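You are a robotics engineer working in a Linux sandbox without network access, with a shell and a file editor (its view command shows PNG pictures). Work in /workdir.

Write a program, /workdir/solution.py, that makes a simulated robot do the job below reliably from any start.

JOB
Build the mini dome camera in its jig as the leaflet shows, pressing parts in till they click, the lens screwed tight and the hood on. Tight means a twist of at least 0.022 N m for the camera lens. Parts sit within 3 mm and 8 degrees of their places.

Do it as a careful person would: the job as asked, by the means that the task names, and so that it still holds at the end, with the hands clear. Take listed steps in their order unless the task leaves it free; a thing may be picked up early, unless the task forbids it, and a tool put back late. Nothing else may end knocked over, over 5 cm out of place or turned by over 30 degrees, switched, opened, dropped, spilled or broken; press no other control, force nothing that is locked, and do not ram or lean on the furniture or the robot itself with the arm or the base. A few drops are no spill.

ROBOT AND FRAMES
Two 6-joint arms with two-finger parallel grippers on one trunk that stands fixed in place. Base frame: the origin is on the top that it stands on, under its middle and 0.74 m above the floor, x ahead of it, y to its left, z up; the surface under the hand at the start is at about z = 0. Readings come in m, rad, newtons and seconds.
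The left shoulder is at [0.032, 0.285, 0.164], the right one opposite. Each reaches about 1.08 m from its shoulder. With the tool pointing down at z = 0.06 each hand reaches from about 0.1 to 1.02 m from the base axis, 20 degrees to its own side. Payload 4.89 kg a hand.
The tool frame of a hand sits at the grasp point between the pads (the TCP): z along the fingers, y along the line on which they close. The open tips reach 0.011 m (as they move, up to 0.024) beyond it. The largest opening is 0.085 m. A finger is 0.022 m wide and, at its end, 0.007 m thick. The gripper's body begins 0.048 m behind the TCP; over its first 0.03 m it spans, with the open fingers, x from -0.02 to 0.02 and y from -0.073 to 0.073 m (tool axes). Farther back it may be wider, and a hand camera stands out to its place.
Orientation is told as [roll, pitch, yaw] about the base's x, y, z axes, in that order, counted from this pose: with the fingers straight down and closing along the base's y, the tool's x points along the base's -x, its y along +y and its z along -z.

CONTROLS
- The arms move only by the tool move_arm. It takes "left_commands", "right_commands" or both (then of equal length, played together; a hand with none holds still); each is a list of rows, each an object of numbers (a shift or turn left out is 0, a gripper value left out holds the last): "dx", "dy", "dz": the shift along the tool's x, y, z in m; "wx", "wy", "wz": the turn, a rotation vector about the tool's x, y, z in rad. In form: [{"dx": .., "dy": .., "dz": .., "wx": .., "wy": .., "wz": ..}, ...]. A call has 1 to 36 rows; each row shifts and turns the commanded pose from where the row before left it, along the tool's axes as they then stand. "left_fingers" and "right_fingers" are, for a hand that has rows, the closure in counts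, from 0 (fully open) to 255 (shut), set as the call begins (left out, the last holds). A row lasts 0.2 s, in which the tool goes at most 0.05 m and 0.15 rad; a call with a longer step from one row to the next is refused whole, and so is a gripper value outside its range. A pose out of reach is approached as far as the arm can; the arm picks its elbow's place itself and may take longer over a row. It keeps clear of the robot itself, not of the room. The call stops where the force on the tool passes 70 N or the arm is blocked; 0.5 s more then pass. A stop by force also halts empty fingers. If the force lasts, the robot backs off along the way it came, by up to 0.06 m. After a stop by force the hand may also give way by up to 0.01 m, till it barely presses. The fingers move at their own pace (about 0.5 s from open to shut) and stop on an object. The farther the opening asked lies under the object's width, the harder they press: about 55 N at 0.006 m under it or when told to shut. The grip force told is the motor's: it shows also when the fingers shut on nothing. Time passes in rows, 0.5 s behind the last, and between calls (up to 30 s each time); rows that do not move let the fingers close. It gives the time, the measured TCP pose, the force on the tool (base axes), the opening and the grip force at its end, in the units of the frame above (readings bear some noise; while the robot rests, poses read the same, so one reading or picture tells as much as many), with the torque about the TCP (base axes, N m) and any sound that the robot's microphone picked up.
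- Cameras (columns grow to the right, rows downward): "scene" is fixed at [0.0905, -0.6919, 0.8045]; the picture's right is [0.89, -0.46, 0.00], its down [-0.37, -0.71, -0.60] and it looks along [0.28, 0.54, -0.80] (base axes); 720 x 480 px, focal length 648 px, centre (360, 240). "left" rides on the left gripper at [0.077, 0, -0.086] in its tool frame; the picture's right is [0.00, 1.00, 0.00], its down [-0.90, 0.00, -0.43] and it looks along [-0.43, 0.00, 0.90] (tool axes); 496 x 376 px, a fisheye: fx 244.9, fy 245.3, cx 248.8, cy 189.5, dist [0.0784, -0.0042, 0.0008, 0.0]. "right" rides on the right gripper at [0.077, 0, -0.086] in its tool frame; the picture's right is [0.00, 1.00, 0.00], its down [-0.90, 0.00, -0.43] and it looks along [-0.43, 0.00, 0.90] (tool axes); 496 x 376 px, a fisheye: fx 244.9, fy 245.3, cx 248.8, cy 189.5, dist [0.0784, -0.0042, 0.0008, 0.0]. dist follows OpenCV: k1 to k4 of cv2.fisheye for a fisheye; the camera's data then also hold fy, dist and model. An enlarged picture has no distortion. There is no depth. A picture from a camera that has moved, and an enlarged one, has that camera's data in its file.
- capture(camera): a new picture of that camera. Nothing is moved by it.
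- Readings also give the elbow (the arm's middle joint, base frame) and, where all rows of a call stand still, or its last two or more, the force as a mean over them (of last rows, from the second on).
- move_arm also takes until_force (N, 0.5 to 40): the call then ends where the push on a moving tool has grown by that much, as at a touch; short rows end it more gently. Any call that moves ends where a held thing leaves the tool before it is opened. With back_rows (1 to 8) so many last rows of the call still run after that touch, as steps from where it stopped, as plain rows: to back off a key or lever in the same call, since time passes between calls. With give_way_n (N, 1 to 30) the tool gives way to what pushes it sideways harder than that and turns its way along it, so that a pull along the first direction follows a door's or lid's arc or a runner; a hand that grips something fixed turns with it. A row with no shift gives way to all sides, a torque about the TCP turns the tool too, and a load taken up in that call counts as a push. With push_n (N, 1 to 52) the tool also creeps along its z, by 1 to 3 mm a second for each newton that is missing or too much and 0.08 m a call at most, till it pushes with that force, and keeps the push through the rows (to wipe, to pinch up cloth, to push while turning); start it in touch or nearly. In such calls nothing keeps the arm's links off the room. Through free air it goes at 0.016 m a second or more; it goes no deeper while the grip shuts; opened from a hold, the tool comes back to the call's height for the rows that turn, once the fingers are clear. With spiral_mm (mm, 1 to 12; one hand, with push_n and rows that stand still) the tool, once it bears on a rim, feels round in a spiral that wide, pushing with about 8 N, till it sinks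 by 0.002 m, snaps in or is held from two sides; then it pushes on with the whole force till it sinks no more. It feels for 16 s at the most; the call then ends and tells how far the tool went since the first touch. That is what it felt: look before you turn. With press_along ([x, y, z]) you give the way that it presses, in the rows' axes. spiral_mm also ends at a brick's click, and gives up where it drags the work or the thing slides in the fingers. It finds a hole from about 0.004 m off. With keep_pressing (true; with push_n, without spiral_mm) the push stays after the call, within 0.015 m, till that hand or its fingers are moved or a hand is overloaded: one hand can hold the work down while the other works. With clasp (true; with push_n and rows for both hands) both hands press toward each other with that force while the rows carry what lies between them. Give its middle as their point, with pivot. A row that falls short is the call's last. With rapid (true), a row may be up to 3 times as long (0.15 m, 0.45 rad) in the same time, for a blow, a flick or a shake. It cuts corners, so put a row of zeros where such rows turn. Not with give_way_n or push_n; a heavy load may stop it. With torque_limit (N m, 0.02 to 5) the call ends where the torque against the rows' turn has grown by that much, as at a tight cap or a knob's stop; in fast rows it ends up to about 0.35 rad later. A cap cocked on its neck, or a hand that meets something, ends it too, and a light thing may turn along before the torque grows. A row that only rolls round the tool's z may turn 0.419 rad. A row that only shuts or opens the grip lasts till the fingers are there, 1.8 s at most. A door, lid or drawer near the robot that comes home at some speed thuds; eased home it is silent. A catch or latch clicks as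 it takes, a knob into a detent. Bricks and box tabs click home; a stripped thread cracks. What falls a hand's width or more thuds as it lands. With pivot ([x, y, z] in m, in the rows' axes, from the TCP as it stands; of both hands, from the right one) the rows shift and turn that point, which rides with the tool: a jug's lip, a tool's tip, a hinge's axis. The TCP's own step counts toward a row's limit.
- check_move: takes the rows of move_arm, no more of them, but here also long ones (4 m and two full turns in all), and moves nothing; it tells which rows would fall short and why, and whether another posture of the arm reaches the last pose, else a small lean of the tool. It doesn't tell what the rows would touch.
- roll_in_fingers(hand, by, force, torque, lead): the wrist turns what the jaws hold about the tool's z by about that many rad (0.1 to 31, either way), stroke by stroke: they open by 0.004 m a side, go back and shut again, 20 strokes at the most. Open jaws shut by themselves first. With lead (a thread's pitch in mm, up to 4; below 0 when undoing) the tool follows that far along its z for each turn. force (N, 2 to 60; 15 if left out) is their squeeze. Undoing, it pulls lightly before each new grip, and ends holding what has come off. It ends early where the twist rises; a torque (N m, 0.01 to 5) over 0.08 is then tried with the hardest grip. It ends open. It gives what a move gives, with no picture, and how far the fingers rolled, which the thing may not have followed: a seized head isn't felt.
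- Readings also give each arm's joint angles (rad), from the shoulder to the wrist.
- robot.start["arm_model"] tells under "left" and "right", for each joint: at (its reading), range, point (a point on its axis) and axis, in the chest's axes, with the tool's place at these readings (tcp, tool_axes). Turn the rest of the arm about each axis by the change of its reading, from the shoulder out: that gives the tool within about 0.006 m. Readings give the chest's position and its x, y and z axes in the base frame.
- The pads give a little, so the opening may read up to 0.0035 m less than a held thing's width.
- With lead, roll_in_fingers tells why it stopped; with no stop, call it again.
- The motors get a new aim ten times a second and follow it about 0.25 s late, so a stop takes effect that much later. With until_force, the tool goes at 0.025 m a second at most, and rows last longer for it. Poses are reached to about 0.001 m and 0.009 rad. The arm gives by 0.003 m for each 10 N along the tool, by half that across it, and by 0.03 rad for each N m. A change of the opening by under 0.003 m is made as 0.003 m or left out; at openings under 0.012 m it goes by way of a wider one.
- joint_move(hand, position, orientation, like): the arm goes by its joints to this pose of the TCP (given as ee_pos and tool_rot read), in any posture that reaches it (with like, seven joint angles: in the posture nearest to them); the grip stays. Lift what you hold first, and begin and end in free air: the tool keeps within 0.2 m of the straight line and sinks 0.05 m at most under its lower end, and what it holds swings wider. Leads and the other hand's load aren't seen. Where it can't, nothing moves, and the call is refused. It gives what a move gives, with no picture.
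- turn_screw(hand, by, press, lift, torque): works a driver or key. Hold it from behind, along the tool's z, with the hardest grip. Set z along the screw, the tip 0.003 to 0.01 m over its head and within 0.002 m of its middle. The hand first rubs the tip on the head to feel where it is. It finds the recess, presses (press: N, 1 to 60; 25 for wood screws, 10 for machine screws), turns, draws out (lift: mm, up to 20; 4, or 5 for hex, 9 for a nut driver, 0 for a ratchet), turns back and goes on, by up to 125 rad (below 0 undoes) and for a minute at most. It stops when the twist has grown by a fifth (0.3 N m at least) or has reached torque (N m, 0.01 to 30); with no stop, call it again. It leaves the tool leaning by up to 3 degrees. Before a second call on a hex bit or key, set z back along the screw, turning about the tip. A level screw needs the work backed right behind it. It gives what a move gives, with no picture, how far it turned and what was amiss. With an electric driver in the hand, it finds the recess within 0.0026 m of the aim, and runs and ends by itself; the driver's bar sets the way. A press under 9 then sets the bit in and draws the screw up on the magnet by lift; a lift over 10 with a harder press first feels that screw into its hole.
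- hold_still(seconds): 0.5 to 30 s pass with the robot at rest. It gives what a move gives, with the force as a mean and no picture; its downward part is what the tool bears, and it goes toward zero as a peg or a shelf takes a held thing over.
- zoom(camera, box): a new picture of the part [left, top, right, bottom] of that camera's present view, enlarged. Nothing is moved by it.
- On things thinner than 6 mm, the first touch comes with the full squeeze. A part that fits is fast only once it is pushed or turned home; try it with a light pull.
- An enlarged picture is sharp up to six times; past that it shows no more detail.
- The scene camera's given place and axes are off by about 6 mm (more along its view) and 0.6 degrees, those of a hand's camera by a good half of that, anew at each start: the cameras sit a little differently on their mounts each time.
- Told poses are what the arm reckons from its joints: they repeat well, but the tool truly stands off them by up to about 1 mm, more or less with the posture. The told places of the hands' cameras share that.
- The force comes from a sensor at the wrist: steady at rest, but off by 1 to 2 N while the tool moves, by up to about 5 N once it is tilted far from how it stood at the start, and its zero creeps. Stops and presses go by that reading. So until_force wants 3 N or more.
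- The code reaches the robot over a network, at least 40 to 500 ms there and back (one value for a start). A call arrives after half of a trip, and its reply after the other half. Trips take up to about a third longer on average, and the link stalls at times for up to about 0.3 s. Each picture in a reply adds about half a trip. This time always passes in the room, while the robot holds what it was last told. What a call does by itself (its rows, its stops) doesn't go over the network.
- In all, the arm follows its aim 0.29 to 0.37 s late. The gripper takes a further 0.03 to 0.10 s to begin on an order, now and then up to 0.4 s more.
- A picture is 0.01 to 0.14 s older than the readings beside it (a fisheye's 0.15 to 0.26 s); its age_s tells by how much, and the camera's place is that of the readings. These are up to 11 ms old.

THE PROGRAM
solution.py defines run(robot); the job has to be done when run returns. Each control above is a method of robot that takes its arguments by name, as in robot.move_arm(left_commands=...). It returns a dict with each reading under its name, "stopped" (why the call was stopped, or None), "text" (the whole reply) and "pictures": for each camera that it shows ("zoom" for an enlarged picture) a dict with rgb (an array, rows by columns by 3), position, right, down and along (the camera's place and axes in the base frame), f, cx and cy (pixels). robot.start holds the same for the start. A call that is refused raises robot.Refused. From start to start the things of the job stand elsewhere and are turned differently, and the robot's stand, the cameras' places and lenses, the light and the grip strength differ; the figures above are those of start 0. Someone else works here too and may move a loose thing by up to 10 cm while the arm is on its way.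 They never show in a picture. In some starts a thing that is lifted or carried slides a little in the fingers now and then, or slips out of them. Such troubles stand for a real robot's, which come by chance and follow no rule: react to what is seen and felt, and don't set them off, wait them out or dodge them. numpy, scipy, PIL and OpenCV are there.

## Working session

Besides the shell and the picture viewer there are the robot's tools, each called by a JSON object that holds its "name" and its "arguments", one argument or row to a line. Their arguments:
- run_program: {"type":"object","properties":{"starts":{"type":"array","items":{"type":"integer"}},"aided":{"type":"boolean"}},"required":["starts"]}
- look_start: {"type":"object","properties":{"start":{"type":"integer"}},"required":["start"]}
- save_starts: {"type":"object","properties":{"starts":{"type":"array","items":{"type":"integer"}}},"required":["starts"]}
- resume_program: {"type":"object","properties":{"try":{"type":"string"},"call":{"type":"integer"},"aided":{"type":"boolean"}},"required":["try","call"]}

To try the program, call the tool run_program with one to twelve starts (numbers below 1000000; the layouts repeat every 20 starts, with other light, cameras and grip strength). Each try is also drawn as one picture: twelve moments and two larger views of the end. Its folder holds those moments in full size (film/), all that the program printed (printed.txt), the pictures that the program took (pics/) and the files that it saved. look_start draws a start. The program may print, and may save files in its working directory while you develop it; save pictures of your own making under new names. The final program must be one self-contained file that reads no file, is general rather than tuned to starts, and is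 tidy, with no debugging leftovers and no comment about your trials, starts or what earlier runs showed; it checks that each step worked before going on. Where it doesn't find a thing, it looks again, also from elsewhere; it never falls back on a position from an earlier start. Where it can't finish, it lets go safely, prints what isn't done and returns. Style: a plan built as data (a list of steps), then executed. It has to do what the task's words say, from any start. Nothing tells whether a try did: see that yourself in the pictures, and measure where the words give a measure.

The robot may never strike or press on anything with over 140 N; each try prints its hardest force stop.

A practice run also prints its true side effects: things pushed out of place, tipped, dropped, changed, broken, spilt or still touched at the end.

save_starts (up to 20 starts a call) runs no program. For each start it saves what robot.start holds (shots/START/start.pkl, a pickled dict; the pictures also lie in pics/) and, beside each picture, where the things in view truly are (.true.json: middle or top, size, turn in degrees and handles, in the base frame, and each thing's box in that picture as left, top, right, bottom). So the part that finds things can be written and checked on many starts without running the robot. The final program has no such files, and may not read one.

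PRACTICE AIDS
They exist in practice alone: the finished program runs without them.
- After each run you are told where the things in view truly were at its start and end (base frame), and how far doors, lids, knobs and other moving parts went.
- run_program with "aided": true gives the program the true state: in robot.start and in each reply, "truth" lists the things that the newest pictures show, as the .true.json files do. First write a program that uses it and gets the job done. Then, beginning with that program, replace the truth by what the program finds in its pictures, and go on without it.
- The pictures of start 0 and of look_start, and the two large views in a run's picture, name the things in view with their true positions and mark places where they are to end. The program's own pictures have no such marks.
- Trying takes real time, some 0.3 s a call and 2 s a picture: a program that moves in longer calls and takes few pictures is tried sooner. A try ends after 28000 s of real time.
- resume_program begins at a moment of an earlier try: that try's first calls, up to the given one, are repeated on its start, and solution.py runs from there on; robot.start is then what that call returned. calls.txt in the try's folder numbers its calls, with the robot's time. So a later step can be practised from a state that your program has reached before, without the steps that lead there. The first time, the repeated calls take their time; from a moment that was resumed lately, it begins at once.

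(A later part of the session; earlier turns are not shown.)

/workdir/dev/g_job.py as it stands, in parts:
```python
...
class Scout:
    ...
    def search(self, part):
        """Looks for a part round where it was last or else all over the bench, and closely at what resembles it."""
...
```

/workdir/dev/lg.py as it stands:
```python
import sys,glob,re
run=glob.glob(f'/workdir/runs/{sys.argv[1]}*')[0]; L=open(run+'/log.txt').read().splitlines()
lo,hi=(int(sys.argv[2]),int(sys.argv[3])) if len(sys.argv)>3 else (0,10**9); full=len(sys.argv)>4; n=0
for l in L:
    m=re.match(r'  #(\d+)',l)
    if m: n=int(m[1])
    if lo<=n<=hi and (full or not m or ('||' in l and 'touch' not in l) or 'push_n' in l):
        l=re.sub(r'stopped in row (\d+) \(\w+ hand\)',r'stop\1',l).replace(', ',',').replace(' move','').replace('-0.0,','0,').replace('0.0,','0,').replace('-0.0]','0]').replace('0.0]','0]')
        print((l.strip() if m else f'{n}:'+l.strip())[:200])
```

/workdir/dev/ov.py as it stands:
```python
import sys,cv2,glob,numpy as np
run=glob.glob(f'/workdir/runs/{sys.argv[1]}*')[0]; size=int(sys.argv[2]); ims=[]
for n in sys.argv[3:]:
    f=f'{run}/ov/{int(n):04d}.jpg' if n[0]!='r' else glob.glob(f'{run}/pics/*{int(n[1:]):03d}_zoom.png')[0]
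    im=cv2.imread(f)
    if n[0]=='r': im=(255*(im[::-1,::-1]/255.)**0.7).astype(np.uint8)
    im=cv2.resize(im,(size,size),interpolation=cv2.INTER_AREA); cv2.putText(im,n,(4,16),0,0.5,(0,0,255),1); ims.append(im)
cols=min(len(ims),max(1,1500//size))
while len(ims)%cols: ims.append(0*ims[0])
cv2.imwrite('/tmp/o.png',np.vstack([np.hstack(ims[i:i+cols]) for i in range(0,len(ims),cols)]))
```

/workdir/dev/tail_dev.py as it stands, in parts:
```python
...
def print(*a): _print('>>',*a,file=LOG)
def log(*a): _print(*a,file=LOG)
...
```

```bash
cd /workdir/runs; grep -h -B2 "N\b.*stop\|stop.* N\|force on the tool" 026_start20[35]/log.txt | cut -c1-260; grep "torque_limit" 026_start203/log.txt | head -22 | cut -c1-150;  python3 - <<'E'
import re,numpy as np
L=open('/workdir/runs/026_start203/log.txt').read().splitlines(); out=[]; cur=[]
for l in L:
    if ' hold ' in l: cur.append(float(re.search(r'Tz(\S+)',l)[1]))
    elif cur: out.append(cur); cur=[]
print(out[:4]); m=np.array([np.mean(c) for c in out]); print((m[0:80:2]-m[1:80:2]).round(3), np.mean([np.std(c) for c in out]))
E
```

```text
  #449 1060s move r 3 until_force=6 p[314.6, -219.8, 44.8] F[0.6, -0.5, -0.1] Tz0.03 w39.9 g0 
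  #450 1063s move r 5 until_force=6 p[314.6, -219.7, 33.3] F[0.6, -0.5, 0.3] Tz0.04 w39.9 g0 
  #451 1064s move r 3 fingers=180 p[315.1, -219.8, 37.8] F[-0.5, -0.8, 6.6] Tz0.05 w22.8 g0 || stops so far: 1, the hardest at 118 N | stopped in row 1 (right hand): the force on the tool passed its limit at 118 N (the readings are from after the stop)
  #452 1066s move r 3 fingers=135 p[313.5, -220.3, 37.8] F[0.4, -0.1, -0.1] Tz0.03 w39.9 g0 || stops so far: 1, the hardest at 118 N
  #453 1068s move r 4  p[313.6, -220.1, 102.2] F[0.8, -0.2, -0.3] Tz0.02 w39.9 g0 || stops so far: 1, the hardest at 118 N
--
INSERT lamp ring
IDENTIFY lamp ring
  #454 1070s move r 8 fingers=0 p[294.4, -200.1, 120.1] F[0.1, -0.4, -0.4] Tz0.04 w85.2 g0 || stops so far: 1, the hardest at 118 N
  #455 look right
  #456 1074s move r 12 fingers=0 p[335.1, -239.7, 120.1] F[0.8, 0.0, 0.3] Tz0.07 w85.2 g0 || stops so far: 1, the hardest at 118 N
--
   fit lamp ring ([315.0, -220.1, 8.9], [-0.01, -0.0, -1.0]) 0.84 truth ([315.0, -220.0, 11.0], -45.0, 0)
TAKE lamp ring right w32 c0.8 tilt0
  #458 1081s move r 15 fingers=135 p[316.1, -219.2, 117.5] F[0.7, -0.3, 0.4] Tz0.04 w40.5 g0 || stops so far: 1, the hardest at 118 N
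  #459 look right
   take match lamp ring [0.1, -0.0, -0.0] [0.0, -0.0, -0.1] 0.85
  #460 1086s move r 21 until_force=8 p[315.5, -219.8, 45.6] F[0.5, 0.0, 0.4] Tz0.05 w40.5 g0 || stops so far: 1, the hardest at 118 N
  #461 1089s move r 6 until_force=6 p[315.1, -220.3, 33.5] F[0.7, -0.1, 0.1] Tz0.04 w40.5 g0 || stops so far: 1, the hardest at 118 N
  #462 1090s move r 3 fingers=180 p[315.7, -220.1, 37.7] F[1.2, 0.1, 0.8] Tz0.04 w26.4 g0 || stops so far: 2, the hardest at 118 N | stopped in row 1 (right hand): the force on the tool passed its limit at 70 N (the readings are from after the stop)
  #463 1092s move r 3 fingers=135 p[315.6, -220.3, 37.3] F[0.7, 0.0, -0.2] Tz0.04 w39.9 g0 || stops so far: 2, the hardest at 118 N
  #464 1094s move r 4  p[315.4, -220.1, 100.9] F[0.8, 0.1, 0.0] Tz0.03 w39.9 g0 || stops so far: 2, the hardest at 118 N
--
INSERT lamp ring
IDENTIFY lamp ring
  #465 1097s move r 8 fingers=0 p[295.2, -199.6, 120.3] F[0.2, -0.5, -0.3] Tz0.04 w84.8 g0 || stops so far: 2, the hardest at 118 N
  #466 look right
  #467 1101s move r 12 fingers=0 p[334.8, -240.1, 120.0] F[1.0, 0.2, 0.3] Tz0.09 w84.8 g0 || stops so far: 2, the hardest at 118 N
--
   fit lamp ring ([314.9, -220.5, 8.6], [-0.0, 0.0, -1.0]) 0.78 truth ([315.0, -221.0, 11.0], -45.0, 0)
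TAKE lamp ring right w32 c0.8 tilt0
  #469 1107s move r 16 fingers=135 p[315.1, -220.1, 118.1] F[0.7, -0.7, 0.2] Tz0.05 w39.6 g0 || stops so far: 2, the hardest at 118 N
  #470 look right
   take match lamp ring [0.0, -0.0, 0.0] [0.0, -0.0, -0.0] 0.84
  #471 1113s move r 21 until_force=8 p[314.8, -220.4, 43.5] F[0.8, -0.2, 0.2] Tz0.04 w39.6 g0 || stops so far: 2, the hardest at 118 N
  #472 1115s move r 3 until_force=6 p[314.9, -220.5, 44.5] F[0.8, 0.0, 0.1] Tz0.04 w39.6 g0 || stops so far: 2, the hardest at 118 N
  #473 1117s move r 5 until_force=6 p[314.7, -220.4, 32.6] F[0.3, -0.4, 0.2] Tz0.05 w39.6 g0 || stops so far: 2, the hardest at 118 N
  #474 1118s move r 3 fingers=180 p[314.7, -220.5, 33.0] F[0.4, -0.5, 0.3] Tz0.05 w32.0 g30 || stops so far: 2, the hardest at 118 N
  #475 1121s move r 8  p[314.6, -220.6, 73.1] F[0.7, -0.2, -0.2] Tz0.03 w32.0 g30 || stops so far: 2, the hardest at 118 N
SET_DOWN
  #476 1124s move r 8  p[313.9, -219.1, 50.5] F[0.8, 0.0, -0.2] Tz0.06 w32.0 g30 || stops so far: 2, the hardest at 118 N
  #477 1126s move r 7 until_force=4 p[313.8, -219.4, 33.0] F[-0.3, -1.2, 1.8] Tz0.04 w32.0 g30 || stops so far: 2, the hardest at 118 N
  #478 1128s move r 3 fingers=135 p[313.8, -219.4, 33.0] F[0.2, -0.1, -0.1] Tz0.05 w40.5 g0 || stops so far: 2, the hardest at 118 N
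  #479 1130s move r 4  p[313.8, -219.0, 96.6] F[0.6, -0.4, -0.2] Tz0.02 w40.5 g0 || stops so far: 2, the hardest at 118 N
IDENTIFY lamp ring
  #480 1133s move r 10 fingers=0 p[294.3, -199.0, 119.7] F[-0.1, -0.6, 0.1] Tz0.06 w85.2 g0 || stops so far: 2, the hardest at 118 N
  #481 look right
  #482 1137s move r 13 fingers=0 p[334.4, -239.5, 120.5] F[1.0, 0.3, 0.4] Tz0.09 w85.2 g0 || stops so far: 2, the hardest at 118 N
--
INSERT lamp ring
IDENTIFY lamp ring
  #484 1143s move r 13 fingers=0 p[294.0, -199.1, 119.6] F[0.4, -0.7, 0.3] Tz0.03 w85.2 g0 || stops so far: 2, the hardest at 118 N
  #485 look right
  #486 1147s move r 12 fingers=0 p[333.6, -239.2, 120.4] F[1.3, 0.0, 0.7] Tz0.09 w85.2 g0 || stops so far: 2, the hardest at 118 N
--
   fit lamp ring ([313.7, -219.4, 11.6], [0.0, 0.01, 1.0]) 0.81 truth ([314.0, -219.0, 11.0], -45.0, 0)
TAKE lamp ring right w32 c0.8 tilt0
  #488 1153s move r 17 fingers=135 p[314.1, -219.6, 118.5] F[0.4, -0.2, 0.4] Tz0.04 w39.9 g0 || stops so far: 2, the hardest at 118 N
  #489 look right
   take match lamp ring [0.3, -0.0, -0.0] [-0.0, 0.0, 0.1] 0.83
  #490 1159s move r 21 until_force=8 p[313.8, -220.1, 45.9] F[1.0, 0.0, 0.3] Tz0.03 w39.9 g0 || stops so far: 2, the hardest at 118 N
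  #491 1160s move r 3 until_force=6 p[313.8, -220.1, 45.9] F[0.5, 0.1, 0.2] Tz0.03 w39.9 g0 || stops so far: 2, the hardest at 118 N
  #492 1162s move r 3 until_force=6 p[313.6, -218.6, 44.8] F[0.5, -0.1, 0.2] Tz0.04 w39.9 g0 || stops so far: 2, the hardest at 118 N
  #493 1164s move r 3 until_force=6 p[314.5, -219.2, 45.9] F[0.6, -0.1, 0.2] Tz0.03 w40.5 g0 || stops so far: 2, the hardest at 118 N
  #494 1165s move r 3 until_force=6 p[313.7, -219.7, 45.6] F[0.6, -0.2, -0.3] Tz0.03 w40.5 g0 || stops so far: 2, the hardest at 118 N
  #495 1167s move r 3 until_force=6 p[313.7, -219.6, 45.6] F[0.8, -0.2, -0.5] Tz0.03 w40.5 g0 || stops so far: 2, the hardest at 118 N
  #496 1169s move r 6 until_force=6 p[314.2, -219.2, 32.8] F[0.6, -0.1, 0.6] Tz0.04 w39.9 g0 || stops so far: 2, the hardest at 118 N
  #497 1171s move r 3 fingers=180 p[314.2, -219.3, 32.8] F[0.5, -0.2, 0.7] Tz0.03 w30.8 g29 || stops so far: 2, the hardest at 118 N
  #498 1173s move r 7  p[314.1, -219.4, 72.5] F[1.0, 0.1, -0.6] Tz0.02 w30.8 g30 || stops so far: 2, the hardest at 118 N
  #499 1176s move r 9  p[245.8, -119.2, 112.2] F[0.3, 0.0, 0.3] Tz0.04 w30.8 g30 || stops so far: 2, the hardest at 118 N
--
  #501 look right
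   check_base refine circuit board [-0.5, 0.0, -0.0] [-0.0, 0.0, 0.3] 0.31
  #502 1179s move r 3  p[245.6, -119.3, 110.0] F[0.5, -0.3, 0.2] Tz0.04 w30.8 g29 || stops so far: 2, the hardest at 118 N
  #503 1180s move r 3 until_force=4 p[244.6, -119.1, 106.7] F[0.7, -0.1, 0.4] Tz0.04 w30.8 g29 || stops so far: 2, the hardest at 118 N
  #504 1182s move r 3 until_force=6 p[244.5, -119.1, 106.7] F[0.7, -0.3, 0.6] Tz0.04 w30.8 g29 || stops so far: 2, the hardest at 118 N
  #505 1184s move r 3 until_force=6 p[245.2, -119.9, 106.4] F[0.7, -0.2, 0.0] Tz0.04 w30.8 g30 || stops so far: 2, the hardest at 118 N
  #506 1186s move r 3 until_force=6 p[245.7, -119.5, 106.3] F[0.9, 0.1, 0.5] Tz0.03 w30.8 g29 || stops so far: 2, the hardest at 118 N
  #507 1187s move r 3 until_force=6 p[244.8, -118.6, 106.5] F[0.9, -0.3, 0.3] Tz0.04 w30.8 g29 || stops so far: 2, the hardest at 118 N
  #508 1189s move r 3 until_force=6 p[244.9, -119.9, 107.1] F[0.7, -0.3, -0.1] Tz0.04 w30.8 g30 || stops so far: 2, the hardest at 118 N
  #509 1190s move r 3 until_force=6 p[244.9, -120.0, 107.1] F[0.8, -0.1, -0.1] Tz0.03 w30.8 g29 || stops so far: 2, the hardest at 118 N
  #510 1192s move r 3 until_force=6 p[245.4, -119.0, 107.0] F[0.6, 0.0, -0.1] Tz0.03 w30.8 g29 || stops so far: 2, the hardest at 118 N
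  #511 1194s move r 3 until_force=6 p[245.0, -119.8, 106.1] F[0.7, -0.1, 0.4] Tz0.03 w30.8 g30 || stops so far: 2, the hardest at 118 N
  #512 1196s move r 6 until_force=4 p[244.3, -119.1, 93.9] F[1.2, 0.3, 1.1] Tz0.05 w30.8 g29 || stops so far: 2, the hardest at 118 N | stopped in row 6 (right hand): touch
  #513 1198s move r 8 push_n=8 p[244.4, -119.0, 93.8] F[-0.3, -0.5, 6.5] Tz0.04 w30.8 g30 || stops so far: 2, the hardest at 118 N
  #514 1200s move r 3 fingers=135 p[244.4, -119.0, 93.9] F[1.0, -0.1, 0.3] Tz0.05 w39.9 g0 || stops so far: 2, the hardest at 118 N
  #515 1202s move r 4  p[243.8, -119.5, 155.2] F[0.9, -0.2, 0.0] Tz0.03 w39.9 g0 || stops so far: 2, the hardest at 118 N
INSPECT lamp ring
  #516 1206s move r 9 fingers=0 p[224.4, -99.1, 182.9] F[0.4, -0.6, -0.1] Tz0.02 w84.8 g0 || stops so far: 2, the hardest at 118 N
  #517 look right
  #518 1210s move r 12 fingers=0 p[264.9, -139.1, 184.0] F[0.7, 0.3, 0.4] Tz0.06 w84.8 g0 || stops so far: 2, the hardest at 118 N
--
INSERT lens
IDENTIFY lens
  #520 1214s move r 12 fingers=0 p[382.6, -228.1, 127.0] F[0.1, -0.8, 0.1] Tz0.04 w84.8 g0 || stops so far: 2, the hardest at 118 N
  #521 look right
  #522 1218s move r 12 fingers=0 p[421.6, -268.6, 126.1] F[1.1, -0.1, 0.7] Tz0.08 w84.8 g0 || stops so far: 2, the hardest at 118 N
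--
   fit lens ([401.7, -248.7, 15.4], [0.0, -0.0, 1.0]) 0.77 truth ([402.0, -249.0, 16.0], 37.0, 0)
TAKE lens right w17 c0.0 tilt0
  #524 1225s move r 20 fingers=180 p[401.8, -248.8, 125.7] F[0.6, -0.5, 0.4] Tz0.03 w24.8 g0 || stops so far: 2, the hardest at 118 N
  #525 look right
   take match lens [0.2, -0.0, 0.0] [-0.0, 0.0, 0.0] 0.76
  #526 1230s move r 21 until_force=8 p[402.2, -248.6, 51.0] F[0.9, 0.1, 0.3] Tz0.05 w24.8 g0 || stops so far: 2, the hardest at 118 N
  #527 1232s move r 3 until_force=6 p[402.2, -248.4, 52.0] F[0.7, -0.3, 0.0] Tz0.04 w24.8 g0 || stops so far: 2, the hardest at 118 N
  #528 1234s move r 3 until_force=6 p[401.6, -249.5, 51.8] F[1.0, -0.2, 0.2] Tz0.04 w24.8 g0 || stops so far: 2, the hardest at 118 N
  #529 1235s move r 3 until_force=6 p[402.3, -248.6, 53.0] F[0.7, -0.3, 0.2] Tz0.03 w24.8 g0 || stops so far: 2, the hardest at 118 N
  #530 1237s move r 3 until_force=6 p[402.4, -248.5, 51.8] F[0.8, -0.3, 0.3] Tz0.04 w24.8 g0 || stops so far: 2, the hardest at 118 N
  #531 1239s move r 3 until_force=6 p[401.5, -249.2, 52.9] F[1.2, -0.2, 0.2] Tz0.03 w24.8 g0 || stops so far: 2, the hardest at 118 N
  #532 1240s move r 3 until_force=6 p[401.6, -248.3, 52.0] F[0.8, -0.6, 0.1] Tz0.03 w24.8 g0 || stops so far: 2, the hardest at 118 N
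  #533 1242s move r 3 until_force=6 p[402.0, -248.8, 52.0] F[0.7, -0.6, 0.3] Tz0.04 w24.8 g0 || stops so far: 2, the hardest at 118 N
  #534 1244s move r 5 until_force=6 p[402.2, -248.8, 40.2] F[0.7, -0.2, 0.6] Tz0.05 w24.8 g0 || stops so far: 2, the hardest at 118 N
  #535 1246s move r 3 fingers=225 p[402.2, -248.8, 40.3] F[0.6, -0.4, 0.9] Tz0.05 w16.8 g29 || stops so far: 2, the hardest at 118 N
  #536 1248s move r 8  p[401.9, -248.7, 81.0] F[0.9, 0.2, 0.0] Tz0.02 w16.8 g30 || stops so far: 2, the hardest at 118 N
  #537 1252s move r 11  p[245.2, -118.2, 118.9] F[0.8, -0.3, 0.2] Tz0.05 w16.8 g30 || stops so far: 2, the hardest at 118 N
--
  #539 look right
   check_base refine circuit board [-0.0, -0.1, -0.0] [0.0, 0.0, -0.0] 0.29
  #540 1255s move r 3  p[245.6, -119.0, 116.8] F[0.9, 0.1, 0.1] Tz0.05 w16.8 g29 || stops so far: 2, the hardest at 118 N
  #541 1256s move r 3 until_force=4 p[244.8, -119.7, 114.7] F[0.7, -0.2, 0.1] Tz0.04 w16.8 g30 || stops so far: 2, the hardest at 118 N
  #542 1258s move r 3 until_force=6 p[245.4, -119.3, 113.5] F[0.5, -0.5, 0.0] Tz0.05 w16.8 g29 || stops so far: 2, the hardest at 118 N
  #543 1260s move r 3 until_force=6 p[245.5, -119.4, 113.5] F[0.9, -0.7, 0.0] Tz0.04 w16.8 g30 || stops so far: 2, the hardest at 118 N
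  #544 1261s move r 3 until_force=6 p[245.7, -119.5, 114.8] F[0.9, -0.5, 0.0] Tz0.04 w16.8 g30 || stops so far: 2, the hardest at 118 N
  #545 1263s move r 3 until_force=6 p[245.7, -119.5, 114.8] F[0.5, -0.5, 0.0] Tz0.05 w16.8 g29 || stops so far: 2, the hardest at 118 N
  #546 1265s move r 3 until_force=6 p[245.1, -118.9, 113.7] F[1.2, -0.5, 0.1] Tz0.05 w16.8 g29 || stops so far: 2, the hardest at 118 N
  #547 1266s move r 3 until_force=6 p[245.1, -118.9, 113.7] F[0.9, -0.4, 0.0] Tz0.06 w16.8 g30 || stops so far: 2, the hardest at 118 N
  #548 1268s move r 3 until_force=6 p[245.3, -118.9, 114.4] F[0.6, -0.7, -0.1] Tz0.04 w16.8 g29 || stops so far: 2, the hardest at 118 N
  #549 1270s move r 3 until_force=6 p[245.3, -118.9, 114.4] F[0.8, -0.8, 0.0] Tz0.04 w16.8 g30 || stops so far: 2, the hardest at 118 N
  #550 1272s move r 4 until_force=4 p[245.1, -119.9, 109.3] F[0.4, 0.9, 0.1] Tz0.06 w16.8 g30 || stops so far: 2, the hardest at 118 N
  #551 1273s move r 3 fingers=180 p[245.1, -119.9, 109.3] F[1.0, -0.4, 0.2] Tz0.06 w25.7 g0 || stops so far: 2, the hardest at 118 N
  #552 1275s move r 4  p[244.8, -120.2, 173.1] F[1.0, -0.5, -0.4] Tz0.03 w25.7 g0 || stops so far: 2, the hardest at 118 N
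SCREW lens
INSPECT lens
  #553 1279s move r 9 fingers=0 p[224.1, -98.3, 194.2] F[0.7, -1.0, -0.5] Tz0.04 w85.2 g0 || stops so far: 2, the hardest at 118 N
  #554 look right
  #555 1283s move r 12 fingers=0 p[265.5, -139.4, 194.6] F[1.1, 0.2, 0.0] Tz0.08 w85.2 g0 || stops so far: 2, the hardest at 118 N
--
   inspect refine lens [0.2, 0.0, 0.7] [-0.0, -0.0, -0.5] 0.7
   inspect match lens [0.0, -0.0, 0.7] [-0.5, 1.2, -0.7] 0.69
  #557 1287s move r 7 fingers=180 p[244.4, -119.6, 123.7] F[0.8, -0.5, 0.5] Tz0.04 w25.2 g0 || stops so far: 2, the hardest at 118 N
  #558 look right
   check_base refine circuit board [-0.1, -0.2, -0.0] [-0.0, -0.0, 0.1] 0.36
  #559 1290s move r 7 until_force=6 p[244.4, -119.7, 104.0] F[0.7, -0.4, 0.2] Tz0.04 w25.2 g0 || stops so far: 2, the hardest at 118 N
  #560 1292s move r 3 until_force=6 p[244.4, -119.7, 104.0] F[0.5, -0.4, 0.4] Tz0.05 w25.2 g0 || stops so far: 2, the hardest at 118 N
  #561 1293s move r 3 until_force=6 p[245.1, -119.0, 104.1] F[0.4, -0.3, 0.4] Tz0.05 w25.2 g0 || stops so far: 2, the hardest at 118 N
  #562 1295s move r 3 until_force=6 p[244.9, -119.9, 104.9] F[0.6, -0.2, 0.2] Tz0.05 w25.2 g0 || stops so far: 2, the hardest at 118 N
  #563 1296s move r 3 until_force=6 p[245.4, -119.5, 103.8] F[0.7, -0.2, -0.2] Tz0.04 w25.2 g0 || stops so far: 2, the hardest at 118 N
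  #564 1298s move r 3 until_force=6 p[244.5, -118.8, 103.9] F[0.6, -0.2, 0.0] Tz0.04 w25.2 g0 || stops so far: 2, the hardest at 118 N
  #565 1300s move r 3 until_force=6 p[244.7, -119.7, 104.7] F[0.9, -0.2, 0.1] Tz0.04 w25.2 g0 || stops so far: 2, the hardest at 118 N
  #566 1302s move r 3 fingers=211 p[245.0, -119.8, 104.8] F[1.0, -0.1, 0.1] Tz0.03 w16.8 g18 || stops so far: 2, the hardest at 118 N
  #567 1310s move r 34 torque_limit=0.045 p[244.7, -119.4, 104.7] F[0.6, -0.4, 0.2] Tz0.03 w16.8 g18 || stops so far: 2, the hardest at 118 N
  #568 1312s move r 3 fingers=180 p[244.7, -119.4, 104.7] F[0.7, -0.6, -0.2] Tz0.03 w24.8 g0 || stops so far: 2, the hardest at 118 N
  #569 1313s move r 1  p[244.5, -119.6, 107.4] F[0.4, -0.4, -0.1] Tz0.03 w24.8 g0 || stops so far: 2, the hardest at 118 N
  #570 1316s move r 12 until_force=6 p[244.7, -119.4, 104.7] F[0.3, -0.4, 0.1] Tz0.04 w24.8 g0 || stops so far: 2, the hardest at 118 N
  #571 1318s move r 3 fingers=211 p[244.5, -119.9, 105.0] F[2.9, -0.2, 0.3] Tz0.05 w16.8 g18 || stops so far: 2, the hardest at 118 N
< truncated lines 156-6861 >
...ve r 13 fingers=0 p[366.1, -210.4, 122.7] F[0.7, 0.5, -0.2] Tz0.06 w84.6 g0 || stops so far: 1, the hardest at 70 N
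--
   fit lamp ring ([343.0, -190.9, 11.3], [0.0, 0.01, 1.0]) 0.8 truth ([343.0, -191.0, 11.0], 163.0, 0)
TAKE lamp ring right w32 c0.8 tilt0
  #552 1118s move r 14 fingers=135 p[343.1, -191.0, 118.3] F[0.0, 0.5, -0.6] Tz0.03 w40.2 g0 || stops so far: 1, the hardest at 70 N
  #553 look right
   take match lamp ring [0.2, 0.3, -0.0] [0.0, 0.0, 0.1] 0.8
  #554 1124s move r 21 until_force=8 p[343.1, -190.7, 45.9] F[-0.5, 0.5, 0.5] Tz0.01 w40.2 g0 || stops so far: 1, the hardest at 70 N
  #555 1126s move r 6 until_force=6 p[343.5, -190.8, 33.4] F[-0.1, 0.3, 0.7] Tz0.01 w40.2 g0 || stops so far: 1, the hardest at 70 N
  #556 1128s move r 3 fingers=180 p[343.3, -190.9, 37.8] F[-1.3, 0.6, 5.5] Tz0.02 w22.2 g0 || stops so far: 2, the hardest at 104 N | stopped in row 3 (right hand): the force on the tool passed its limit at 104 N (the readings are from after the stop)
  #557 1130s move r 3 fingers=135 p[342.9, -191.7, 38.1] F[0.4, 0.4, 0.1] Tz0.02 w40.6 g0 || stops so far: 2, the hardest at 104 N
  #558 1132s move r 4  p[342.7, -191.4, 102.6] F[-0.2, 0.6, 0.2] Tz-0.02 w40.6 g0 || stops so far: 2, the hardest at 104 N
--
INSERT lamp ring
IDENTIFY lamp ring
  #559 1134s move r 7 fingers=0 p[322.7, -170.8, 123.1] F[-0.8, 0.1, 0.2] Tz0.03 w85.0 g0 || stops so far: 2, the hardest at 104 N
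  #560 look right
  #561 1137s move r 12 fingers=0 p[363.3, -210.6, 122.7] F[0.0, 0.0, 0.2] Tz0.02 w85.0 g0 || stops so far: 2, the hardest at 104 N
--
   fit lamp ring ([342.6, -191.3, 8.9], [-0.0, -0.01, -1.0]) 0.81 truth ([342.0, -191.0, 11.0], 163.0, 0)
TAKE lamp ring right w32 c0.8 tilt0
  #563 1143s move r 16 fingers=135 p[343.4, -191.1, 117.9] F[0.7, 0.0, -0.7] Tz0.05 w40.6 g0 || stops so far: 2, the hardest at 104 N
  #564 look right
   take match lamp ring [0.1, 0.2, -0.0] [0.0, 0.0, 0.0] 0.82
  #565 1149s move r 21 until_force=8 p[343.2, -191.1, 45.4] F[-0.2, 0.5, 0.2] Tz0.03 w40.6 g0 || stops so far: 2, the hardest at 104 N
  #566 1150s move r 3 until_force=6 p[342.5, -190.8, 45.4] F[0.0, 0.8, 0.1] Tz0.01 w40.6 g0 || stops so far: 2, the hardest at 104 N
  #567 1152s move r 3 until_force=6 p[343.5, -191.4, 45.6] F[0.1, 0.3, 0.3] Tz0.02 w40.6 g0 || stops so far: 2, the hardest at 104 N
  #568 1153s move r 3 until_force=6 p[342.2, -191.0, 45.4] F[0.2, 0.5, -0.2] Tz0.01 w40.6 g0 || stops so far: 2, the hardest at 104 N
  #569 1155s move r 3 until_force=6 p[342.4, -191.0, 44.3] F[0.1, 0.8, -0.2] Tz0.03 w40.6 g0 || stops so far: 2, the hardest at 104 N
  #570 1156s move r 3 until_force=6 p[343.3, -191.3, 45.6] F[-0.1, 0.8, -0.4] Tz0.03 w40.6 g0 || stops so far: 2, the hardest at 104 N
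  #571 1157s move r 3 until_force=6 p[342.5, -190.9, 45.5] F[-0.1, 0.6, -0.1] Tz0.02 w40.6 g0 || stops so far: 2, the hardest at 104 N
  #572 1159s move r 3 until_force=6 p[342.8, -189.9, 44.5] F[-0.7, 1.2, -1.0] Tz0.03 w40.6 g0 || stops so far: 2, the hardest at 104 N
  #573 1160s move r 3 until_force=6 p[343.4, -191.4, 45.4] F[-0.8, 0.9, -0.1] Tz0.01 w40.6 g0 || stops so far: 2, the hardest at 104 N
  #574 1162s move r 6 until_force=6 p[342.5, -190.9, 32.5] F[-0.6, 1.0, -0.5] Tz0.02 w40.6 g0 || stops so far: 2, the hardest at 104 N
  #575 1164s move r 3 fingers=180 p[342.5, -190.9, 32.5] F[-0.6, 1.1, -0.4] Tz0.02 w32.0 g34 || stops so far: 2, the hardest at 104 N
  #576 1166s move r 8  p[342.2, -190.9, 72.7] F[0.5, -0.2, 0.1] Tz0.0 w32.0 g34 || stops so far: 2, the hardest at 104 N
SET_DOWN
  #577 1169s move r 8  p[345.4, -190.4, 49.5] F[-0.1, -0.3, -0.1] Tz0.03 w32.0 g35 || stops so far: 2, the hardest at 104 N
  #578 1171s move r 7 until_force=4 p[345.2, -191.8, 32.8] F[-0.5, 1.0, 0.2] Tz0.02 w32.0 g34 || stops so far: 2, the hardest at 104 N | stopped in row 7 (right hand): touch
  #579 1173s move r 3 fingers=135 p[345.2, -191.8, 32.8] F[-0.5, 1.1, -0.1] Tz0.02 w41.0 g0 || stops so far: 2, the hardest at 104 N
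  #580 1174s move r 4  p[345.4, -191.8, 97.5] F[0.5, -0.7, -0.6] Tz-0.01 w41.0 g0 || stops so far: 2, the hardest at 104 N
IDENTIFY lamp ring
  #581 1177s move r 10 fingers=0 p[324.8, -171.1, 120.7] F[-0.8, 0.2, 0.2] Tz0.04 w85.0 g0 || stops so far: 2, the hardest at 104 N
  #582 look right
  #583 1181s move r 12 fingers=0 p[365.6, -212.3, 120.2] F[0.1, 0.3, -0.7] Tz0.05 w85.0 g0 || stops so far: 2, the hardest at 104 N
--
INSERT lamp ring
IDENTIFY lamp ring
  #585 1186s move r 12 fingers=0 p[325.9, -171.8, 120.4] F[-0.9, -0.3, 0.1] Tz0.06 w85.0 g0 || stops so far: 2, the hardest at 104 N
  #586 look right
  #587 1190s move r 12 fingers=0 p[365.0, -212.0, 120.6] F[0.1, 0.6, -0.4] Tz0.04 w85.0 g0 || stops so far: 2, the hardest at 104 N
--
   fit lamp ring ([345.8, -191.6, 8.1], [0.01, -0.0, -1.0]) 0.82 truth ([345.0, -192.0, 11.0], 163.0, 0)
TAKE lamp ring right w32 c0.8 tilt0
  #589 1195s move r 15 fingers=135 p[345.9, -191.6, 117.1] F[-0.4, 0.6, -0.3] Tz0.01 w40.6 g0 || stops so far: 2, the hardest at 104 N
  #590 look right
   take match lamp ring [0.2, -0.3, 0.0] [0.0, 0.0, -0.0] 0.83
  #591 1201s move r 21 until_force=8 p[346.1, -191.9, 44.5] F[0.2, 0.2, 0.0] Tz0.03 w40.6 g0 || stops so far: 2, the hardest at 104 N
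  #592 1202s move r 3 until_force=6 p[346.1, -191.9, 44.5] F[-0.1, 0.0, 0.2] Tz0.04 w40.6 g0 || stops so far: 2, the hardest at 104 N
  #593 1204s move r 3 until_force=6 p[346.1, -191.9, 44.5] F[-0.1, 0.1, 0.0] Tz0.02 w40.6 g0 || stops so far: 2, the hardest at 104 N
  #594 1205s move r 3 until_force=6 p[345.4, -191.5, 44.5] F[-0.7, 0.0, 0.2] Tz0.02 w40.6 g0 || stops so far: 2, the hardest at 104 N
  #595 1207s move r 3 until_force=6 p[345.4, -191.5, 44.5] F[-0.8, 0.0, 0.3] Tz0.02 w40.6 g0 || stops so far: 2, the hardest at 104 N
  #596 1208s move r 3 until_force=6 p[345.5, -192.8, 44.6] F[-0.7, 0.3, 0.3] Tz0.02 w40.6 g0 || stops so far: 2, the hardest at 104 N
  #597 1210s move r 3 until_force=6 p[346.2, -192.0, 44.4] F[-1.1, 0.8, 0.2] Tz0.02 w40.6 g0 || stops so far: 2, the hardest at 104 N
  #598 1211s move r 3 until_force=6 p[345.3, -191.6, 44.5] F[-0.5, 0.6, 0.2] Tz0.03 w40.6 g0 || stops so far: 2, the hardest at 104 N
  #599 1212s move r 3 until_force=6 p[345.4, -191.6, 44.5] F[-0.3, 0.9, -0.1] Tz0.01 w40.6 g0 || stops so far: 2, the hardest at 104 N
  #600 1214s move r 6 until_force=6 p[345.8, -192.4, 32.0] F[0.1, 0.1, -0.2] Tz0.03 w40.6 g0 || stops so far: 2, the hardest at 104 N
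  #601 1216s move r 3 fingers=180 p[345.8, -192.4, 32.1] F[0.3, 0.0, -0.1] Tz0.03 w32.0 g34 || stops so far: 2, the hardest at 104 N
  #602 1218s move r 7  p[345.5, -192.5, 72.6] F[-0.4, -0.4, -0.9] Tz0.0 w32.0 g35 || stops so far: 2, the hardest at 104 N
SET_DOWN
  #603 1221s move r 8  p[346.1, -190.6, 50.1] F[-0.6, 0.3, 0.3] Tz0.03 w32.0 g35 || stops so far: 2, the hardest at 104 N
  #604 1223s move r 7 until_force=4 p[346.0, -190.9, 32.2] F[0.4, 0.7, -0.4] Tz0.03 w32.0 g34 || stops so far: 2, the hardest at 104 N | stopped in row 7 (right hand): touch
  #605 1225s move r 3 fingers=135 p[345.9, -190.8, 32.2] F[0.6, 0.7, -0.1] Tz0.01 w41.0 g0 || stops so far: 2, the hardest at 104 N
  #606 1226s move r 4  p[345.6, -191.1, 96.5] F[-0.2, 0.6, -0.3] Tz-0.01 w41.0 g0 || stops so far: 2, the hardest at 104 N
IDENTIFY lamp ring
  #607 1229s move r 9 fingers=0 p[326.6, -170.8, 119.6] F[-0.5, 0.1, 0.7] Tz0.03 w85.0 g0 || stops so far: 2, the hardest at 104 N
  #608 look right
  #609 1233s move r 12 fingers=0 p[366.6, -210.8, 119.5] F[0.9, 0.0, 0.1] Tz0.06 w85.0 g0 || stops so far: 2, the hardest at 104 N
--
   fit lamp ring ([345.8, -191.1, 9.1], [-0.0, -0.01, -1.0]) 0.79 truth ([345.0, -191.0, 11.0], 163.0, 0)
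TAKE lamp ring right w32 c0.4 tilt30
  #611 1239s move r 16 fingers=135 p[391.4, -191.6, 109.0] F[0.9, -0.3, -0.1] Tz0.0 w40.2 g0 || stops so far: 2, the hardest at 104 N
  #612 look right
   take match lamp ring [0.1, 0.1, -0.0] [-0.0, 0.0, -0.0] 0.66
  #613 1245s move r 21 until_force=8 p[355.4, -191.3, 46.9] F[1.4, -0.4, 0.8] Tz-0.02 w40.2 g0 || stops so far: 2, the hardest at 104 N
  #614 1246s move r 3 until_force=6 p[355.3, -191.0, 46.0] F[1.3, -0.4, 0.8] Tz-0.02 w40.2 g0 || stops so far: 2, the hardest at 104 N
  #615 1248s move r 3 until_force=6 p[356.2, -191.9, 46.0] F[0.6, -0.3, 0.2] Tz-0.02 w40.6 g0 || stops so far: 2, the hardest at 104 N
  #616 1249s move r 3 until_force=6 p[355.9, -190.3, 45.7] F[1.0, -0.5, -0.2] Tz-0.03 w40.2 g0 || stops so far: 2, the hardest at 104 N
  #617 1251s move r 3 until_force=6 p[356.1, -191.9, 45.5] F[1.2, -0.1, -0.1] Tz-0.03 w40.6 g0 || stops so far: 2, the hardest at 104 N
  #618 1252s move r 3 until_force=6 p[355.8, -190.3, 45.5] F[1.2, -0.2, 0.5] Tz-0.04 w40.6 g0 || stops so far: 2, the hardest at 104 N
  #619 1254s move r 3 until_force=6 p[356.0, -191.7, 45.6] F[0.6, 0.2, 0.4] Tz0.01 w40.6 g0 || stops so far: 2, the hardest at 104 N
  #620 1255s move r 3 until_force=6 p[355.8, -190.4, 46.2] F[0.5, -0.7, -0.3] Tz-0.07 w40.2 g0 || stops so far: 2, the hardest at 104 N
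  #621 1256s move r 3 until_force=6 p[356.7, -191.0, 46.4] F[0.7, 0.1, 0.6] Tz-0.02 w40.6 g0 || stops so far: 2, the hardest at 104 N
  #622 1258s move r 6 until_force=6 p[348.8, -191.4, 35.1] F[1.0, -0.4, 0.1] Tz-0.02 w40.2 g0 || stops so far: 2, the hardest at 104 N
  #623 1261s move r 3 fingers=180 p[349.4, -191.2, 36.2] F[0.5, -0.2, 4.0] Tz-0.05 w31.2 g25 || stops so far: 2, the hardest at 104 N
  #624 1263s move r 7  p[349.2, -191.2, 74.9] F[0.7, -0.5, 0.3] Tz-0.06 w30.8 g25 || stops so far: 2, the hardest at 104 N
HAND_OVER right w32 c0.4 tilt73 left w32 c0.8 tilt73
  #625 1268s move r 22  p[378.9, -21.8, 138.9] F[4.4, -0.3, -2.4] Tz0.65 w30.8 g25 || stops so far: 2, the hardest at 104 N
  #626 1273s move l 18 fingers=135 p[380.0, 82.4, 164.9] F[3.8, 2.4, -1.3] Tz-0.54 w40.2 g0 || stops so far: 2, the hardest at 104 N
--
  #628 look left
   hand_over refine lamp ring [0.0, 0.5, 0.2] [1.3, -0.2, 0.6] 0.62
  #629 1277s move l 14 until_force=8 p[380.1, 37.9, 149.5] F[2.8, 1.9, 0.2] Tz-0.41 w40.2 g0 || stops so far: 2, the hardest at 104 N
  #630 1278s move l 3 until_force=6 p[380.2, 38.0, 149.5] F[2.7, 1.7, 0.1] Tz-0.4 w40.2 g0 || heard: thud | stops so far: 2, the hardest at 104 N | stopped in row 2 (right hand): the held thing left the tool
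  #631 1280s move l 5 until_force=6 p[380.3, 26.6, 146.5] F[2.6, 0.7, -2.1] Tz-0.38 w40.2 g0 || stops so far: 2, the hardest at 104 N
  #632 1282s move l 3 fingers=180 p[380.4, 26.6, 146.4] F[2.2, 0.7, -1.9] Tz-0.33 w25.4 g0 || stops so far: 2, the hardest at 104 N
  #633 1283s move l 3 fingers=135 p[380.4, 26.6, 146.4] F[2.5, 0.8, -2.0] Tz-0.37 w40.2 g0 || stops so far: 2, the hardest at 104 N
  #634 1285s move l 4  p[379.2, 87.8, 164.7] F[3.1, 1.0, -1.0] Tz-0.46 w40.2 g0 || stops so far: 2, the hardest at 104 N
--
>> Setback: the lamp ring slipped out of the fingers.
>> Not done: lamp ring, lens, liner, hood
  #635 1289s move l 18  p[599.5, 349.5, 500.2] F[-0.3, -1.1, 0.3] Tz0.02 w40.2 g0 || stops so far: 2, the hardest at 104 N
  #636 1294s move r 20  p[599.1, -350.4, 499.4] F[-0.5, 0.0, -0.6] Tz0.01 w23.8 g0 || stops so far: 2, the hardest at 104 N
  #567 1310s move r 34 torque_limit=0.045 p[244.7, -119.4, 104.7] F[0.6, -0.4, 0.2] Tz0.03 w16.8 g18 || stops so far: 2, the hardest at 118 N
  #572 1326s move r 34 torque_limit=0.045 push_n=6 p[245.0, -119.8, 104.6] F[0.0, -1.4, 6.3] Tz0.05 w16.8 g18 || stops so far: 2, the hardest at 118 N
  #585 1356s move r 34 torque_limit=0.045 push_n=6 p[245.2, -119.6, 103.8] F[1.1, -0.9, 4.6] Tz0.04 w16.8 g17 || stops so far: 2, the hardest at 118 N
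  #598 1386s move r 34 torque_limit=0.045 push_n=6 p[245.4, -119.6, 103.6] F[-1.0, -2.1, 8.6] Tz0.04 w16.8 g18 || stops so far: 2, the hardest at 118 
  #608 1411s move r 34 torque_limit=0.045 push_n=6 p[245.1, -119.4, 104.5] F[-0.6, -1.3, 5.6] Tz0.04 w16.8 g17 || stops so far: 2, the hardest at 118 
  #621 1441s move r 34 torque_limit=0.045 push_n=6 p[244.8, -119.5, 104.0] F[0.7, 0.8, 5.4] Tz0.04 w16.8 g18 || stops so far: 2, the hardest at 118 N
  #627 1460s move r 34 torque_limit=0.045 push_n=6 p[245.1, -119.2, 103.7] F[-0.2, -1.1, 5.9] Tz0.04 w16.8 g18 || stops so far: 2, the hardest at 118 
  #640 1489s move r 34 torque_limit=0.045 push_n=6 p[245.1, -119.3, 104.4] F[0.9, -0.4, 5.4] Tz0.06 w16.8 g18 || stops so far: 2, the hardest at 118 N
  #653 1519s move r 34 torque_limit=0.045 push_n=6 p[244.6, -119.5, 104.1] F[-2.5, 1.6, 6.1] Tz0.04 w16.8 g17 || stops so far: 2, the hardest at 118 N
  #663 1544s move r 34 torque_limit=0.045 push_n=6 p[244.9, -119.2, 103.6] F[1.2, 0.4, 5.5] Tz0.04 w16.8 g17 || stops so far: 2, the hardest at 118 N
  #676 1574s move r 34 torque_limit=0.045 push_n=6 p[245.4, -118.9, 104.1] F[-0.4, -1.0, 6.0] Tz0.05 w16.8 g18 || stops so far: 2, the hardest at 118 
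  #681 1590s move r 34 torque_limit=0.045 push_n=6 p[244.9, -119.0, 104.5] F[-0.6, -1.1, 6.2] Tz0.04 w16.8 g17 || stops so far: 2, the hardest at 118 
  #687 1609s move r 34 torque_limit=0.045 push_n=6 p[245.0, -119.1, 104.3] F[-0.8, -1.4, 6.1] Tz0.06 w16.8 g18 || stops so far: 2, the hardest at 118 
  #700 1640s move r 34 torque_limit=0.045 push_n=6 p[244.6, -119.6, 103.5] F[0.1, 0.2, 1.0] Tz0.01 w16.8 g17 || stops so far: 2, the hardest at 118 N 
  #722 1672s move r 34 torque_limit=0.045 push_n=6 p[245.1, -119.7, 103.8] F[1.2, 0.1, 0.2] Tz0.0 w16.8 g18 || stops so far: 2, the hardest at 118 N |
  #751 1715s move r 34 torque_limit=0.045 push_n=6 p[245.4, -119.1, 104.4] F[1.1, 0.2, 0.5] Tz0.01 w16.8 g18 || stops so far: 2, the hardest at 118 N 
  #775 1751s move r 34 torque_limit=0.045 push_n=6 p[244.9, -119.1, 104.2] F[1.1, 0.0, 1.2] Tz0.01 w16.8 g17 || stops so far: 2, the hardest at 118 N 
  #796 1780s move r 34 torque_limit=0.045 push_n=6 p[245.1, -119.3, 104.5] F[0.8, 0.0, 0.9] Tz0.01 w16.8 g18 || stops so far: 2, the hardest at 118 N 
  #821 1817s move r 34 torque_limit=0.045 push_n=6 p[245.1, -119.3, 104.7] F[1.3, 0.0, 0.5] Tz0.01 w16.8 g18 || stops so far: 2, the hardest at 118 N 
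  #843 1848s move r 34 torque_limit=0.045 push_n=6 p[245.0, -119.5, 104.7] F[0.1, -0.3, 0.7] Tz0.01 w16.8 g18 || stops so far: 2, the hardest at 118 N
  #864 1878s move r 34 torque_limit=0.045 push_n=6 p[244.9, -119.4, 104.4] F[0.5, -0.4, 1.3] Tz0.01 w16.8 g18 || stops so far: 2, the hardest at 118 N
  #886 1910s move r 34 torque_limit=0.045 push_n=6 p[245.1, -119.5, 104.0] F[0.8, 0.0, 1.4] Tz0.01 w16.8 g17 || stops so far: 2, the hardest at 118 N 
[[0.01, 0.02, 0.02, 0.02, 0.03, 0.02, 0.04, 0.04], [0.04, 0.05, 0.05, 0.05, 0.05, 0.05, 0.04, 0.04], [0.01, 0.01, 0.02, 0.03, 0.03, 0.03, 0.04, 0.03], [0.04, 0.05, 0.04, 0.04, 0.03, 0.04, 0.04, 0.05]]
[-0.021 -0.016 -0.02  -0.022 -0.02  -0.021 -0.009 -0.021 -0.021 -0.023
 -0.02  -0.02  -0.021 -0.02  -0.024 -0.027 -0.024 -0.021 -0.019 -0.025
 -0.025 -0.021 -0.023 -0.029 -0.024 -0.027 -0.004 -0.019 -0.025 -0.005
 -0.02  -0.027 -0.017 -0.018 -0.021 -0.02  -0.02  -0.012 -0.016 -0.017] 0.00550007262861899
```

```bash
cd /workdir/runs
sed -i 's/l=re.sub(r.stopped in row/l=re.sub(r"(\\|\\| )?stops so far[^|]*","",l); l=re.sub(r'"'"'stopped in row/; s/(.||. in l and .touch. not in l)/(("heard" in l or "stopped" in l) and "touch" not in l)/' ../dev/lg.py; python3 ../dev/lg.py 026_start203 36 100 | grep -v "check_base\|CHECKP\|IDENT\|INSERT" | cut -c1-150 | head -24; python3 ../dev/lg.py 026_start203 64 67 f | grep "^#" | cut -c1-120; python3 ../dev/lg.py 026_start203 113 137 f | cut -c1-170 | head -36
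```

```text
38:fit sealing ring ([370,163.1,27.5],[0,-0.36,0.93]) 0.67 truth ([370,163.0,28.0],-90,22)
42:fit circuit board ([388.3,81.0,22.2],[0.07,0.06,1.0]) 0.73 truth ([388.0,81.0,23.0],-157.0,5)
42:TAKE circuit board right w12 c0.0 tilt5
45:take match circuit board [-0.1,-0.2,0] [0,0,-0.2] 0.8
50:SET_DOWN
59:fit sealing ring ([369.9,165.5,17.8],[0,0,1.0]) 0.8 truth ([370,165.0,18.0],-90,0)
59:TAKE sealing ring left w5 c0.0 tilt0
61:take match sealing ring [0.3,0,0] [0,0,0.1] 0.83
#67 184s l 16  p[370.4,95.1,135.0] F[0.4,0,-0.4] Tz0.0 w0.0 g40 || stop5: the held thing left the tool
67:>> Setback: the sealing ring slipped out of the fingers.
67:SEARCH sealing ring
75:fit sealing ring ([381.4,169.1,17.6],[0,0,1.0]) 0.83 truth ([382.0,169.0,18.0],-89.0,0)
75:TAKE sealing ring left w5 c0.0 tilt0
77:take match sealing ring [0.1,0.2,0] [0,0,0] 0.84
84:check_hold refine sealing ring [0.8,-0.1,0] [0.1,0.1,0] 0.77
84:check_hold match sealing ring [0.8,-0.1,0.1] [0.3,0.2,0] 0.78
90:INSPECT sealing ring
94:inspect refine sealing ring [-0.3,0.3,0] [0,-0.1,0] 0.74
94:inspect match sealing ring [-0.4,0.3,-0.8] [0.1,1.5,0.4] 0.71
94:TRUE sealing ring ([245.0,-120,20],-119.0,0) base ([252.0,-120,24.0],-90,0)
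94:>> The sealing ring is in.
98:fit circuit board ([314.3,-39.1,14.7],[0,0,1.0]) 0.76 truth ([314.0,-39.0,15.0],-180,0)
98:TAKE circuit board right w12 c0.0 tilt0
#64 177s l 6 until_force=6 p[417.1,170.1,39.7] F[-0.7,0.2,-0.5] Tz0.0 w13.6 g0
#65 179s l 3 fingers=255 p[417.1,170.1,39.8] F[-0.7,0.4,-0.1] Tz0.0 w4.4 g47
#66 181s l 8  p[417.1,170,79.6] F[0.5,0.3,-1.4] Tz-0.02 w4.4 g46
#67 184s l 16  p[370.4,95.1,135.0] F[0.4,0,-0.4] Tz0.0 w0.0 g40 || stop5: the held thing left the tool
#113 290s r 7  p[314.4,-71.9,78.1] F[0.3,-0.4,-0.3] Tz0.0 w12.1 g30
#114 294s r 18  p[277.7,-119.5,76.2] F[0.8,-0.3,0.5] Tz0.02 w12.1 g30
#115 look right
115:check_hold refine circuit board [-0.9,0.3,-0.2] [0,0.1,0.2] 0.79
115:check_hold match circuit board [-0.9,0.3,-0.2] [0.1,0.1,0.2] 0.8
#116 look right
116:check_base refine base [-0.6,-0.2,0] [0,0,0] 0.58
#117 297s r 3  p[277.8,-119.5,74.5] F[0.4,0.1,0.4] Tz0.02 w12.1 g29
#118 299s r 5 until_force=4 p[277.7,-119.5,66.1] F[0.2,-0.2,0.3] Tz0.01 w12.1 g29
#119 301s r 3 until_force=6 p[278.1,-120.2,66.1] F[0,0,0.5] Tz0.01 w12.1 g29
#120 303s r 6 until_force=4 p[278.5,-119.9,58.2] F[-0.2,-0.3,1.7] Tz0.02 w12.1 g29 || stop4: touch
#121 310s r 5 push_n=10 spiral_mm=3 p[277.1,-119.8,58.3] F[1.1,-0.9,0.5] Tz0.02 w12.1 g30 || the right tool went since the first touch: [-0.0017,0.0002,0.0004] | stop5: i
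#122 312s r 5  p[276.8,-119.7,76.8] F[0,-0.5,0.1] Tz0.01 w12.1 g30
#123 look right
123:check_hold refine circuit board [0.9,-0.4,0.9] [0.3,0.3,-0.3] 0.47
123:check_hold match circuit board [0.7,0.1,4.4] [-1.4,0.1,-0.2] 0.79
#124 look right
124:check_base refine base [-0.3,-0.2,0] [0,0,-0.3] 0.56
#125 315s r 3  p[277.0,-119.7,79.4] F[0.2,-0.1,-0.4] Tz-0.01 w12.1 g30
#126 317s r 5 until_force=4 p[277.3,-119.6,71.2] F[0.8,-0.4,-0.1] Tz0.03 w12.1 g30
#127 319s r 6 until_force=4 p[277.4,-119.4,58.3] F[0.1,-0.3,0.6] Tz0.03 w12.1 g30 || stop6: touch
#128 321s r 8 push_n=6 p[277.5,-119.3,58.2] F[-0.5,-0.6,5.4] Tz0.02 w12.1 g30
#129 323s r 3 fingers=195 p[277.5,-119.3,58.3] F[0.8,-0.2,-0.1] Tz0.02 w20.1 g0
#130 325s r 4  p[275.8,-119.5,119.8] F[0.2,-0.2,-0.3] Tz0.0 w20.1 g0
130:CLICK circuit board
#131 328s r 11 fingers=189 p[243.9,-120.2,94.2] F[0.6,-0.1,0.6] Tz0.03 w22.8 g0
#132 332s r 13 until_force=6 p[244.1,-119.9,54.2] F[0.5,0.1,0.3] Tz0.02 w22.8 g0
#133 334s r 4 until_force=4 p[244.2,-119.8,49.0] F[0.7,-0.4,1.4] Tz0.02 w22.8 g0 || stop4: touch
#134 336s r 8 push_n=20 p[244.9,-120,48.7] F[-2.0,-1.8,20.7] Tz0.02 w19.6 g3
#135 339s r 8 push_n=30 p[245.1,-119.8,48.5] F[-3.6,-3.3,29.4] Tz0.02 w19.6 g2
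#136 342s r 8 push_n=40 p[244.9,-119.8,47.3] F[-6.0,-9.0,39.2] Tz0.03 w20.1 g4 || heard: snap
#137 343s r 3 fingers=177 p[244.3,-120.1,87.8] F[0.2,-0.1,-0.2] Tz0.0 w26.0 g0
137:TRUE circuit board ([245.0,-119.0,29.0],-90,0) base ([252.0,-119.0,24.0],-91.0,0)
137:>> The circuit board is in.
137:CHECKPOINT microphone 137
137:INSERT microphone
```

```bash
cd /workdir/runs; python3 ../dev/ov.py 026_start205 370 233 276 153 218; cp /tmp/o.png /tmp/o1.png; python3 ../dev/lg.py 026_start201 175 220 | cut -c1-150 | head -14
```

```text
175:CLICK speaker
175:TRUE speaker ([246.0,14.0,30],159.0,0) base ([252.0,-20,24.0],-91.0,0)
175:>> The speaker is in.
175:CHECKPOINT power module 175
175:INSERT power module
175:SEARCH power module
198:SEARCH power module
218:>> Setback: the power module is nowhere to be seen.
218:CHECKPOINT power module 218
218:INSERT power module
218:SEARCH power module
```

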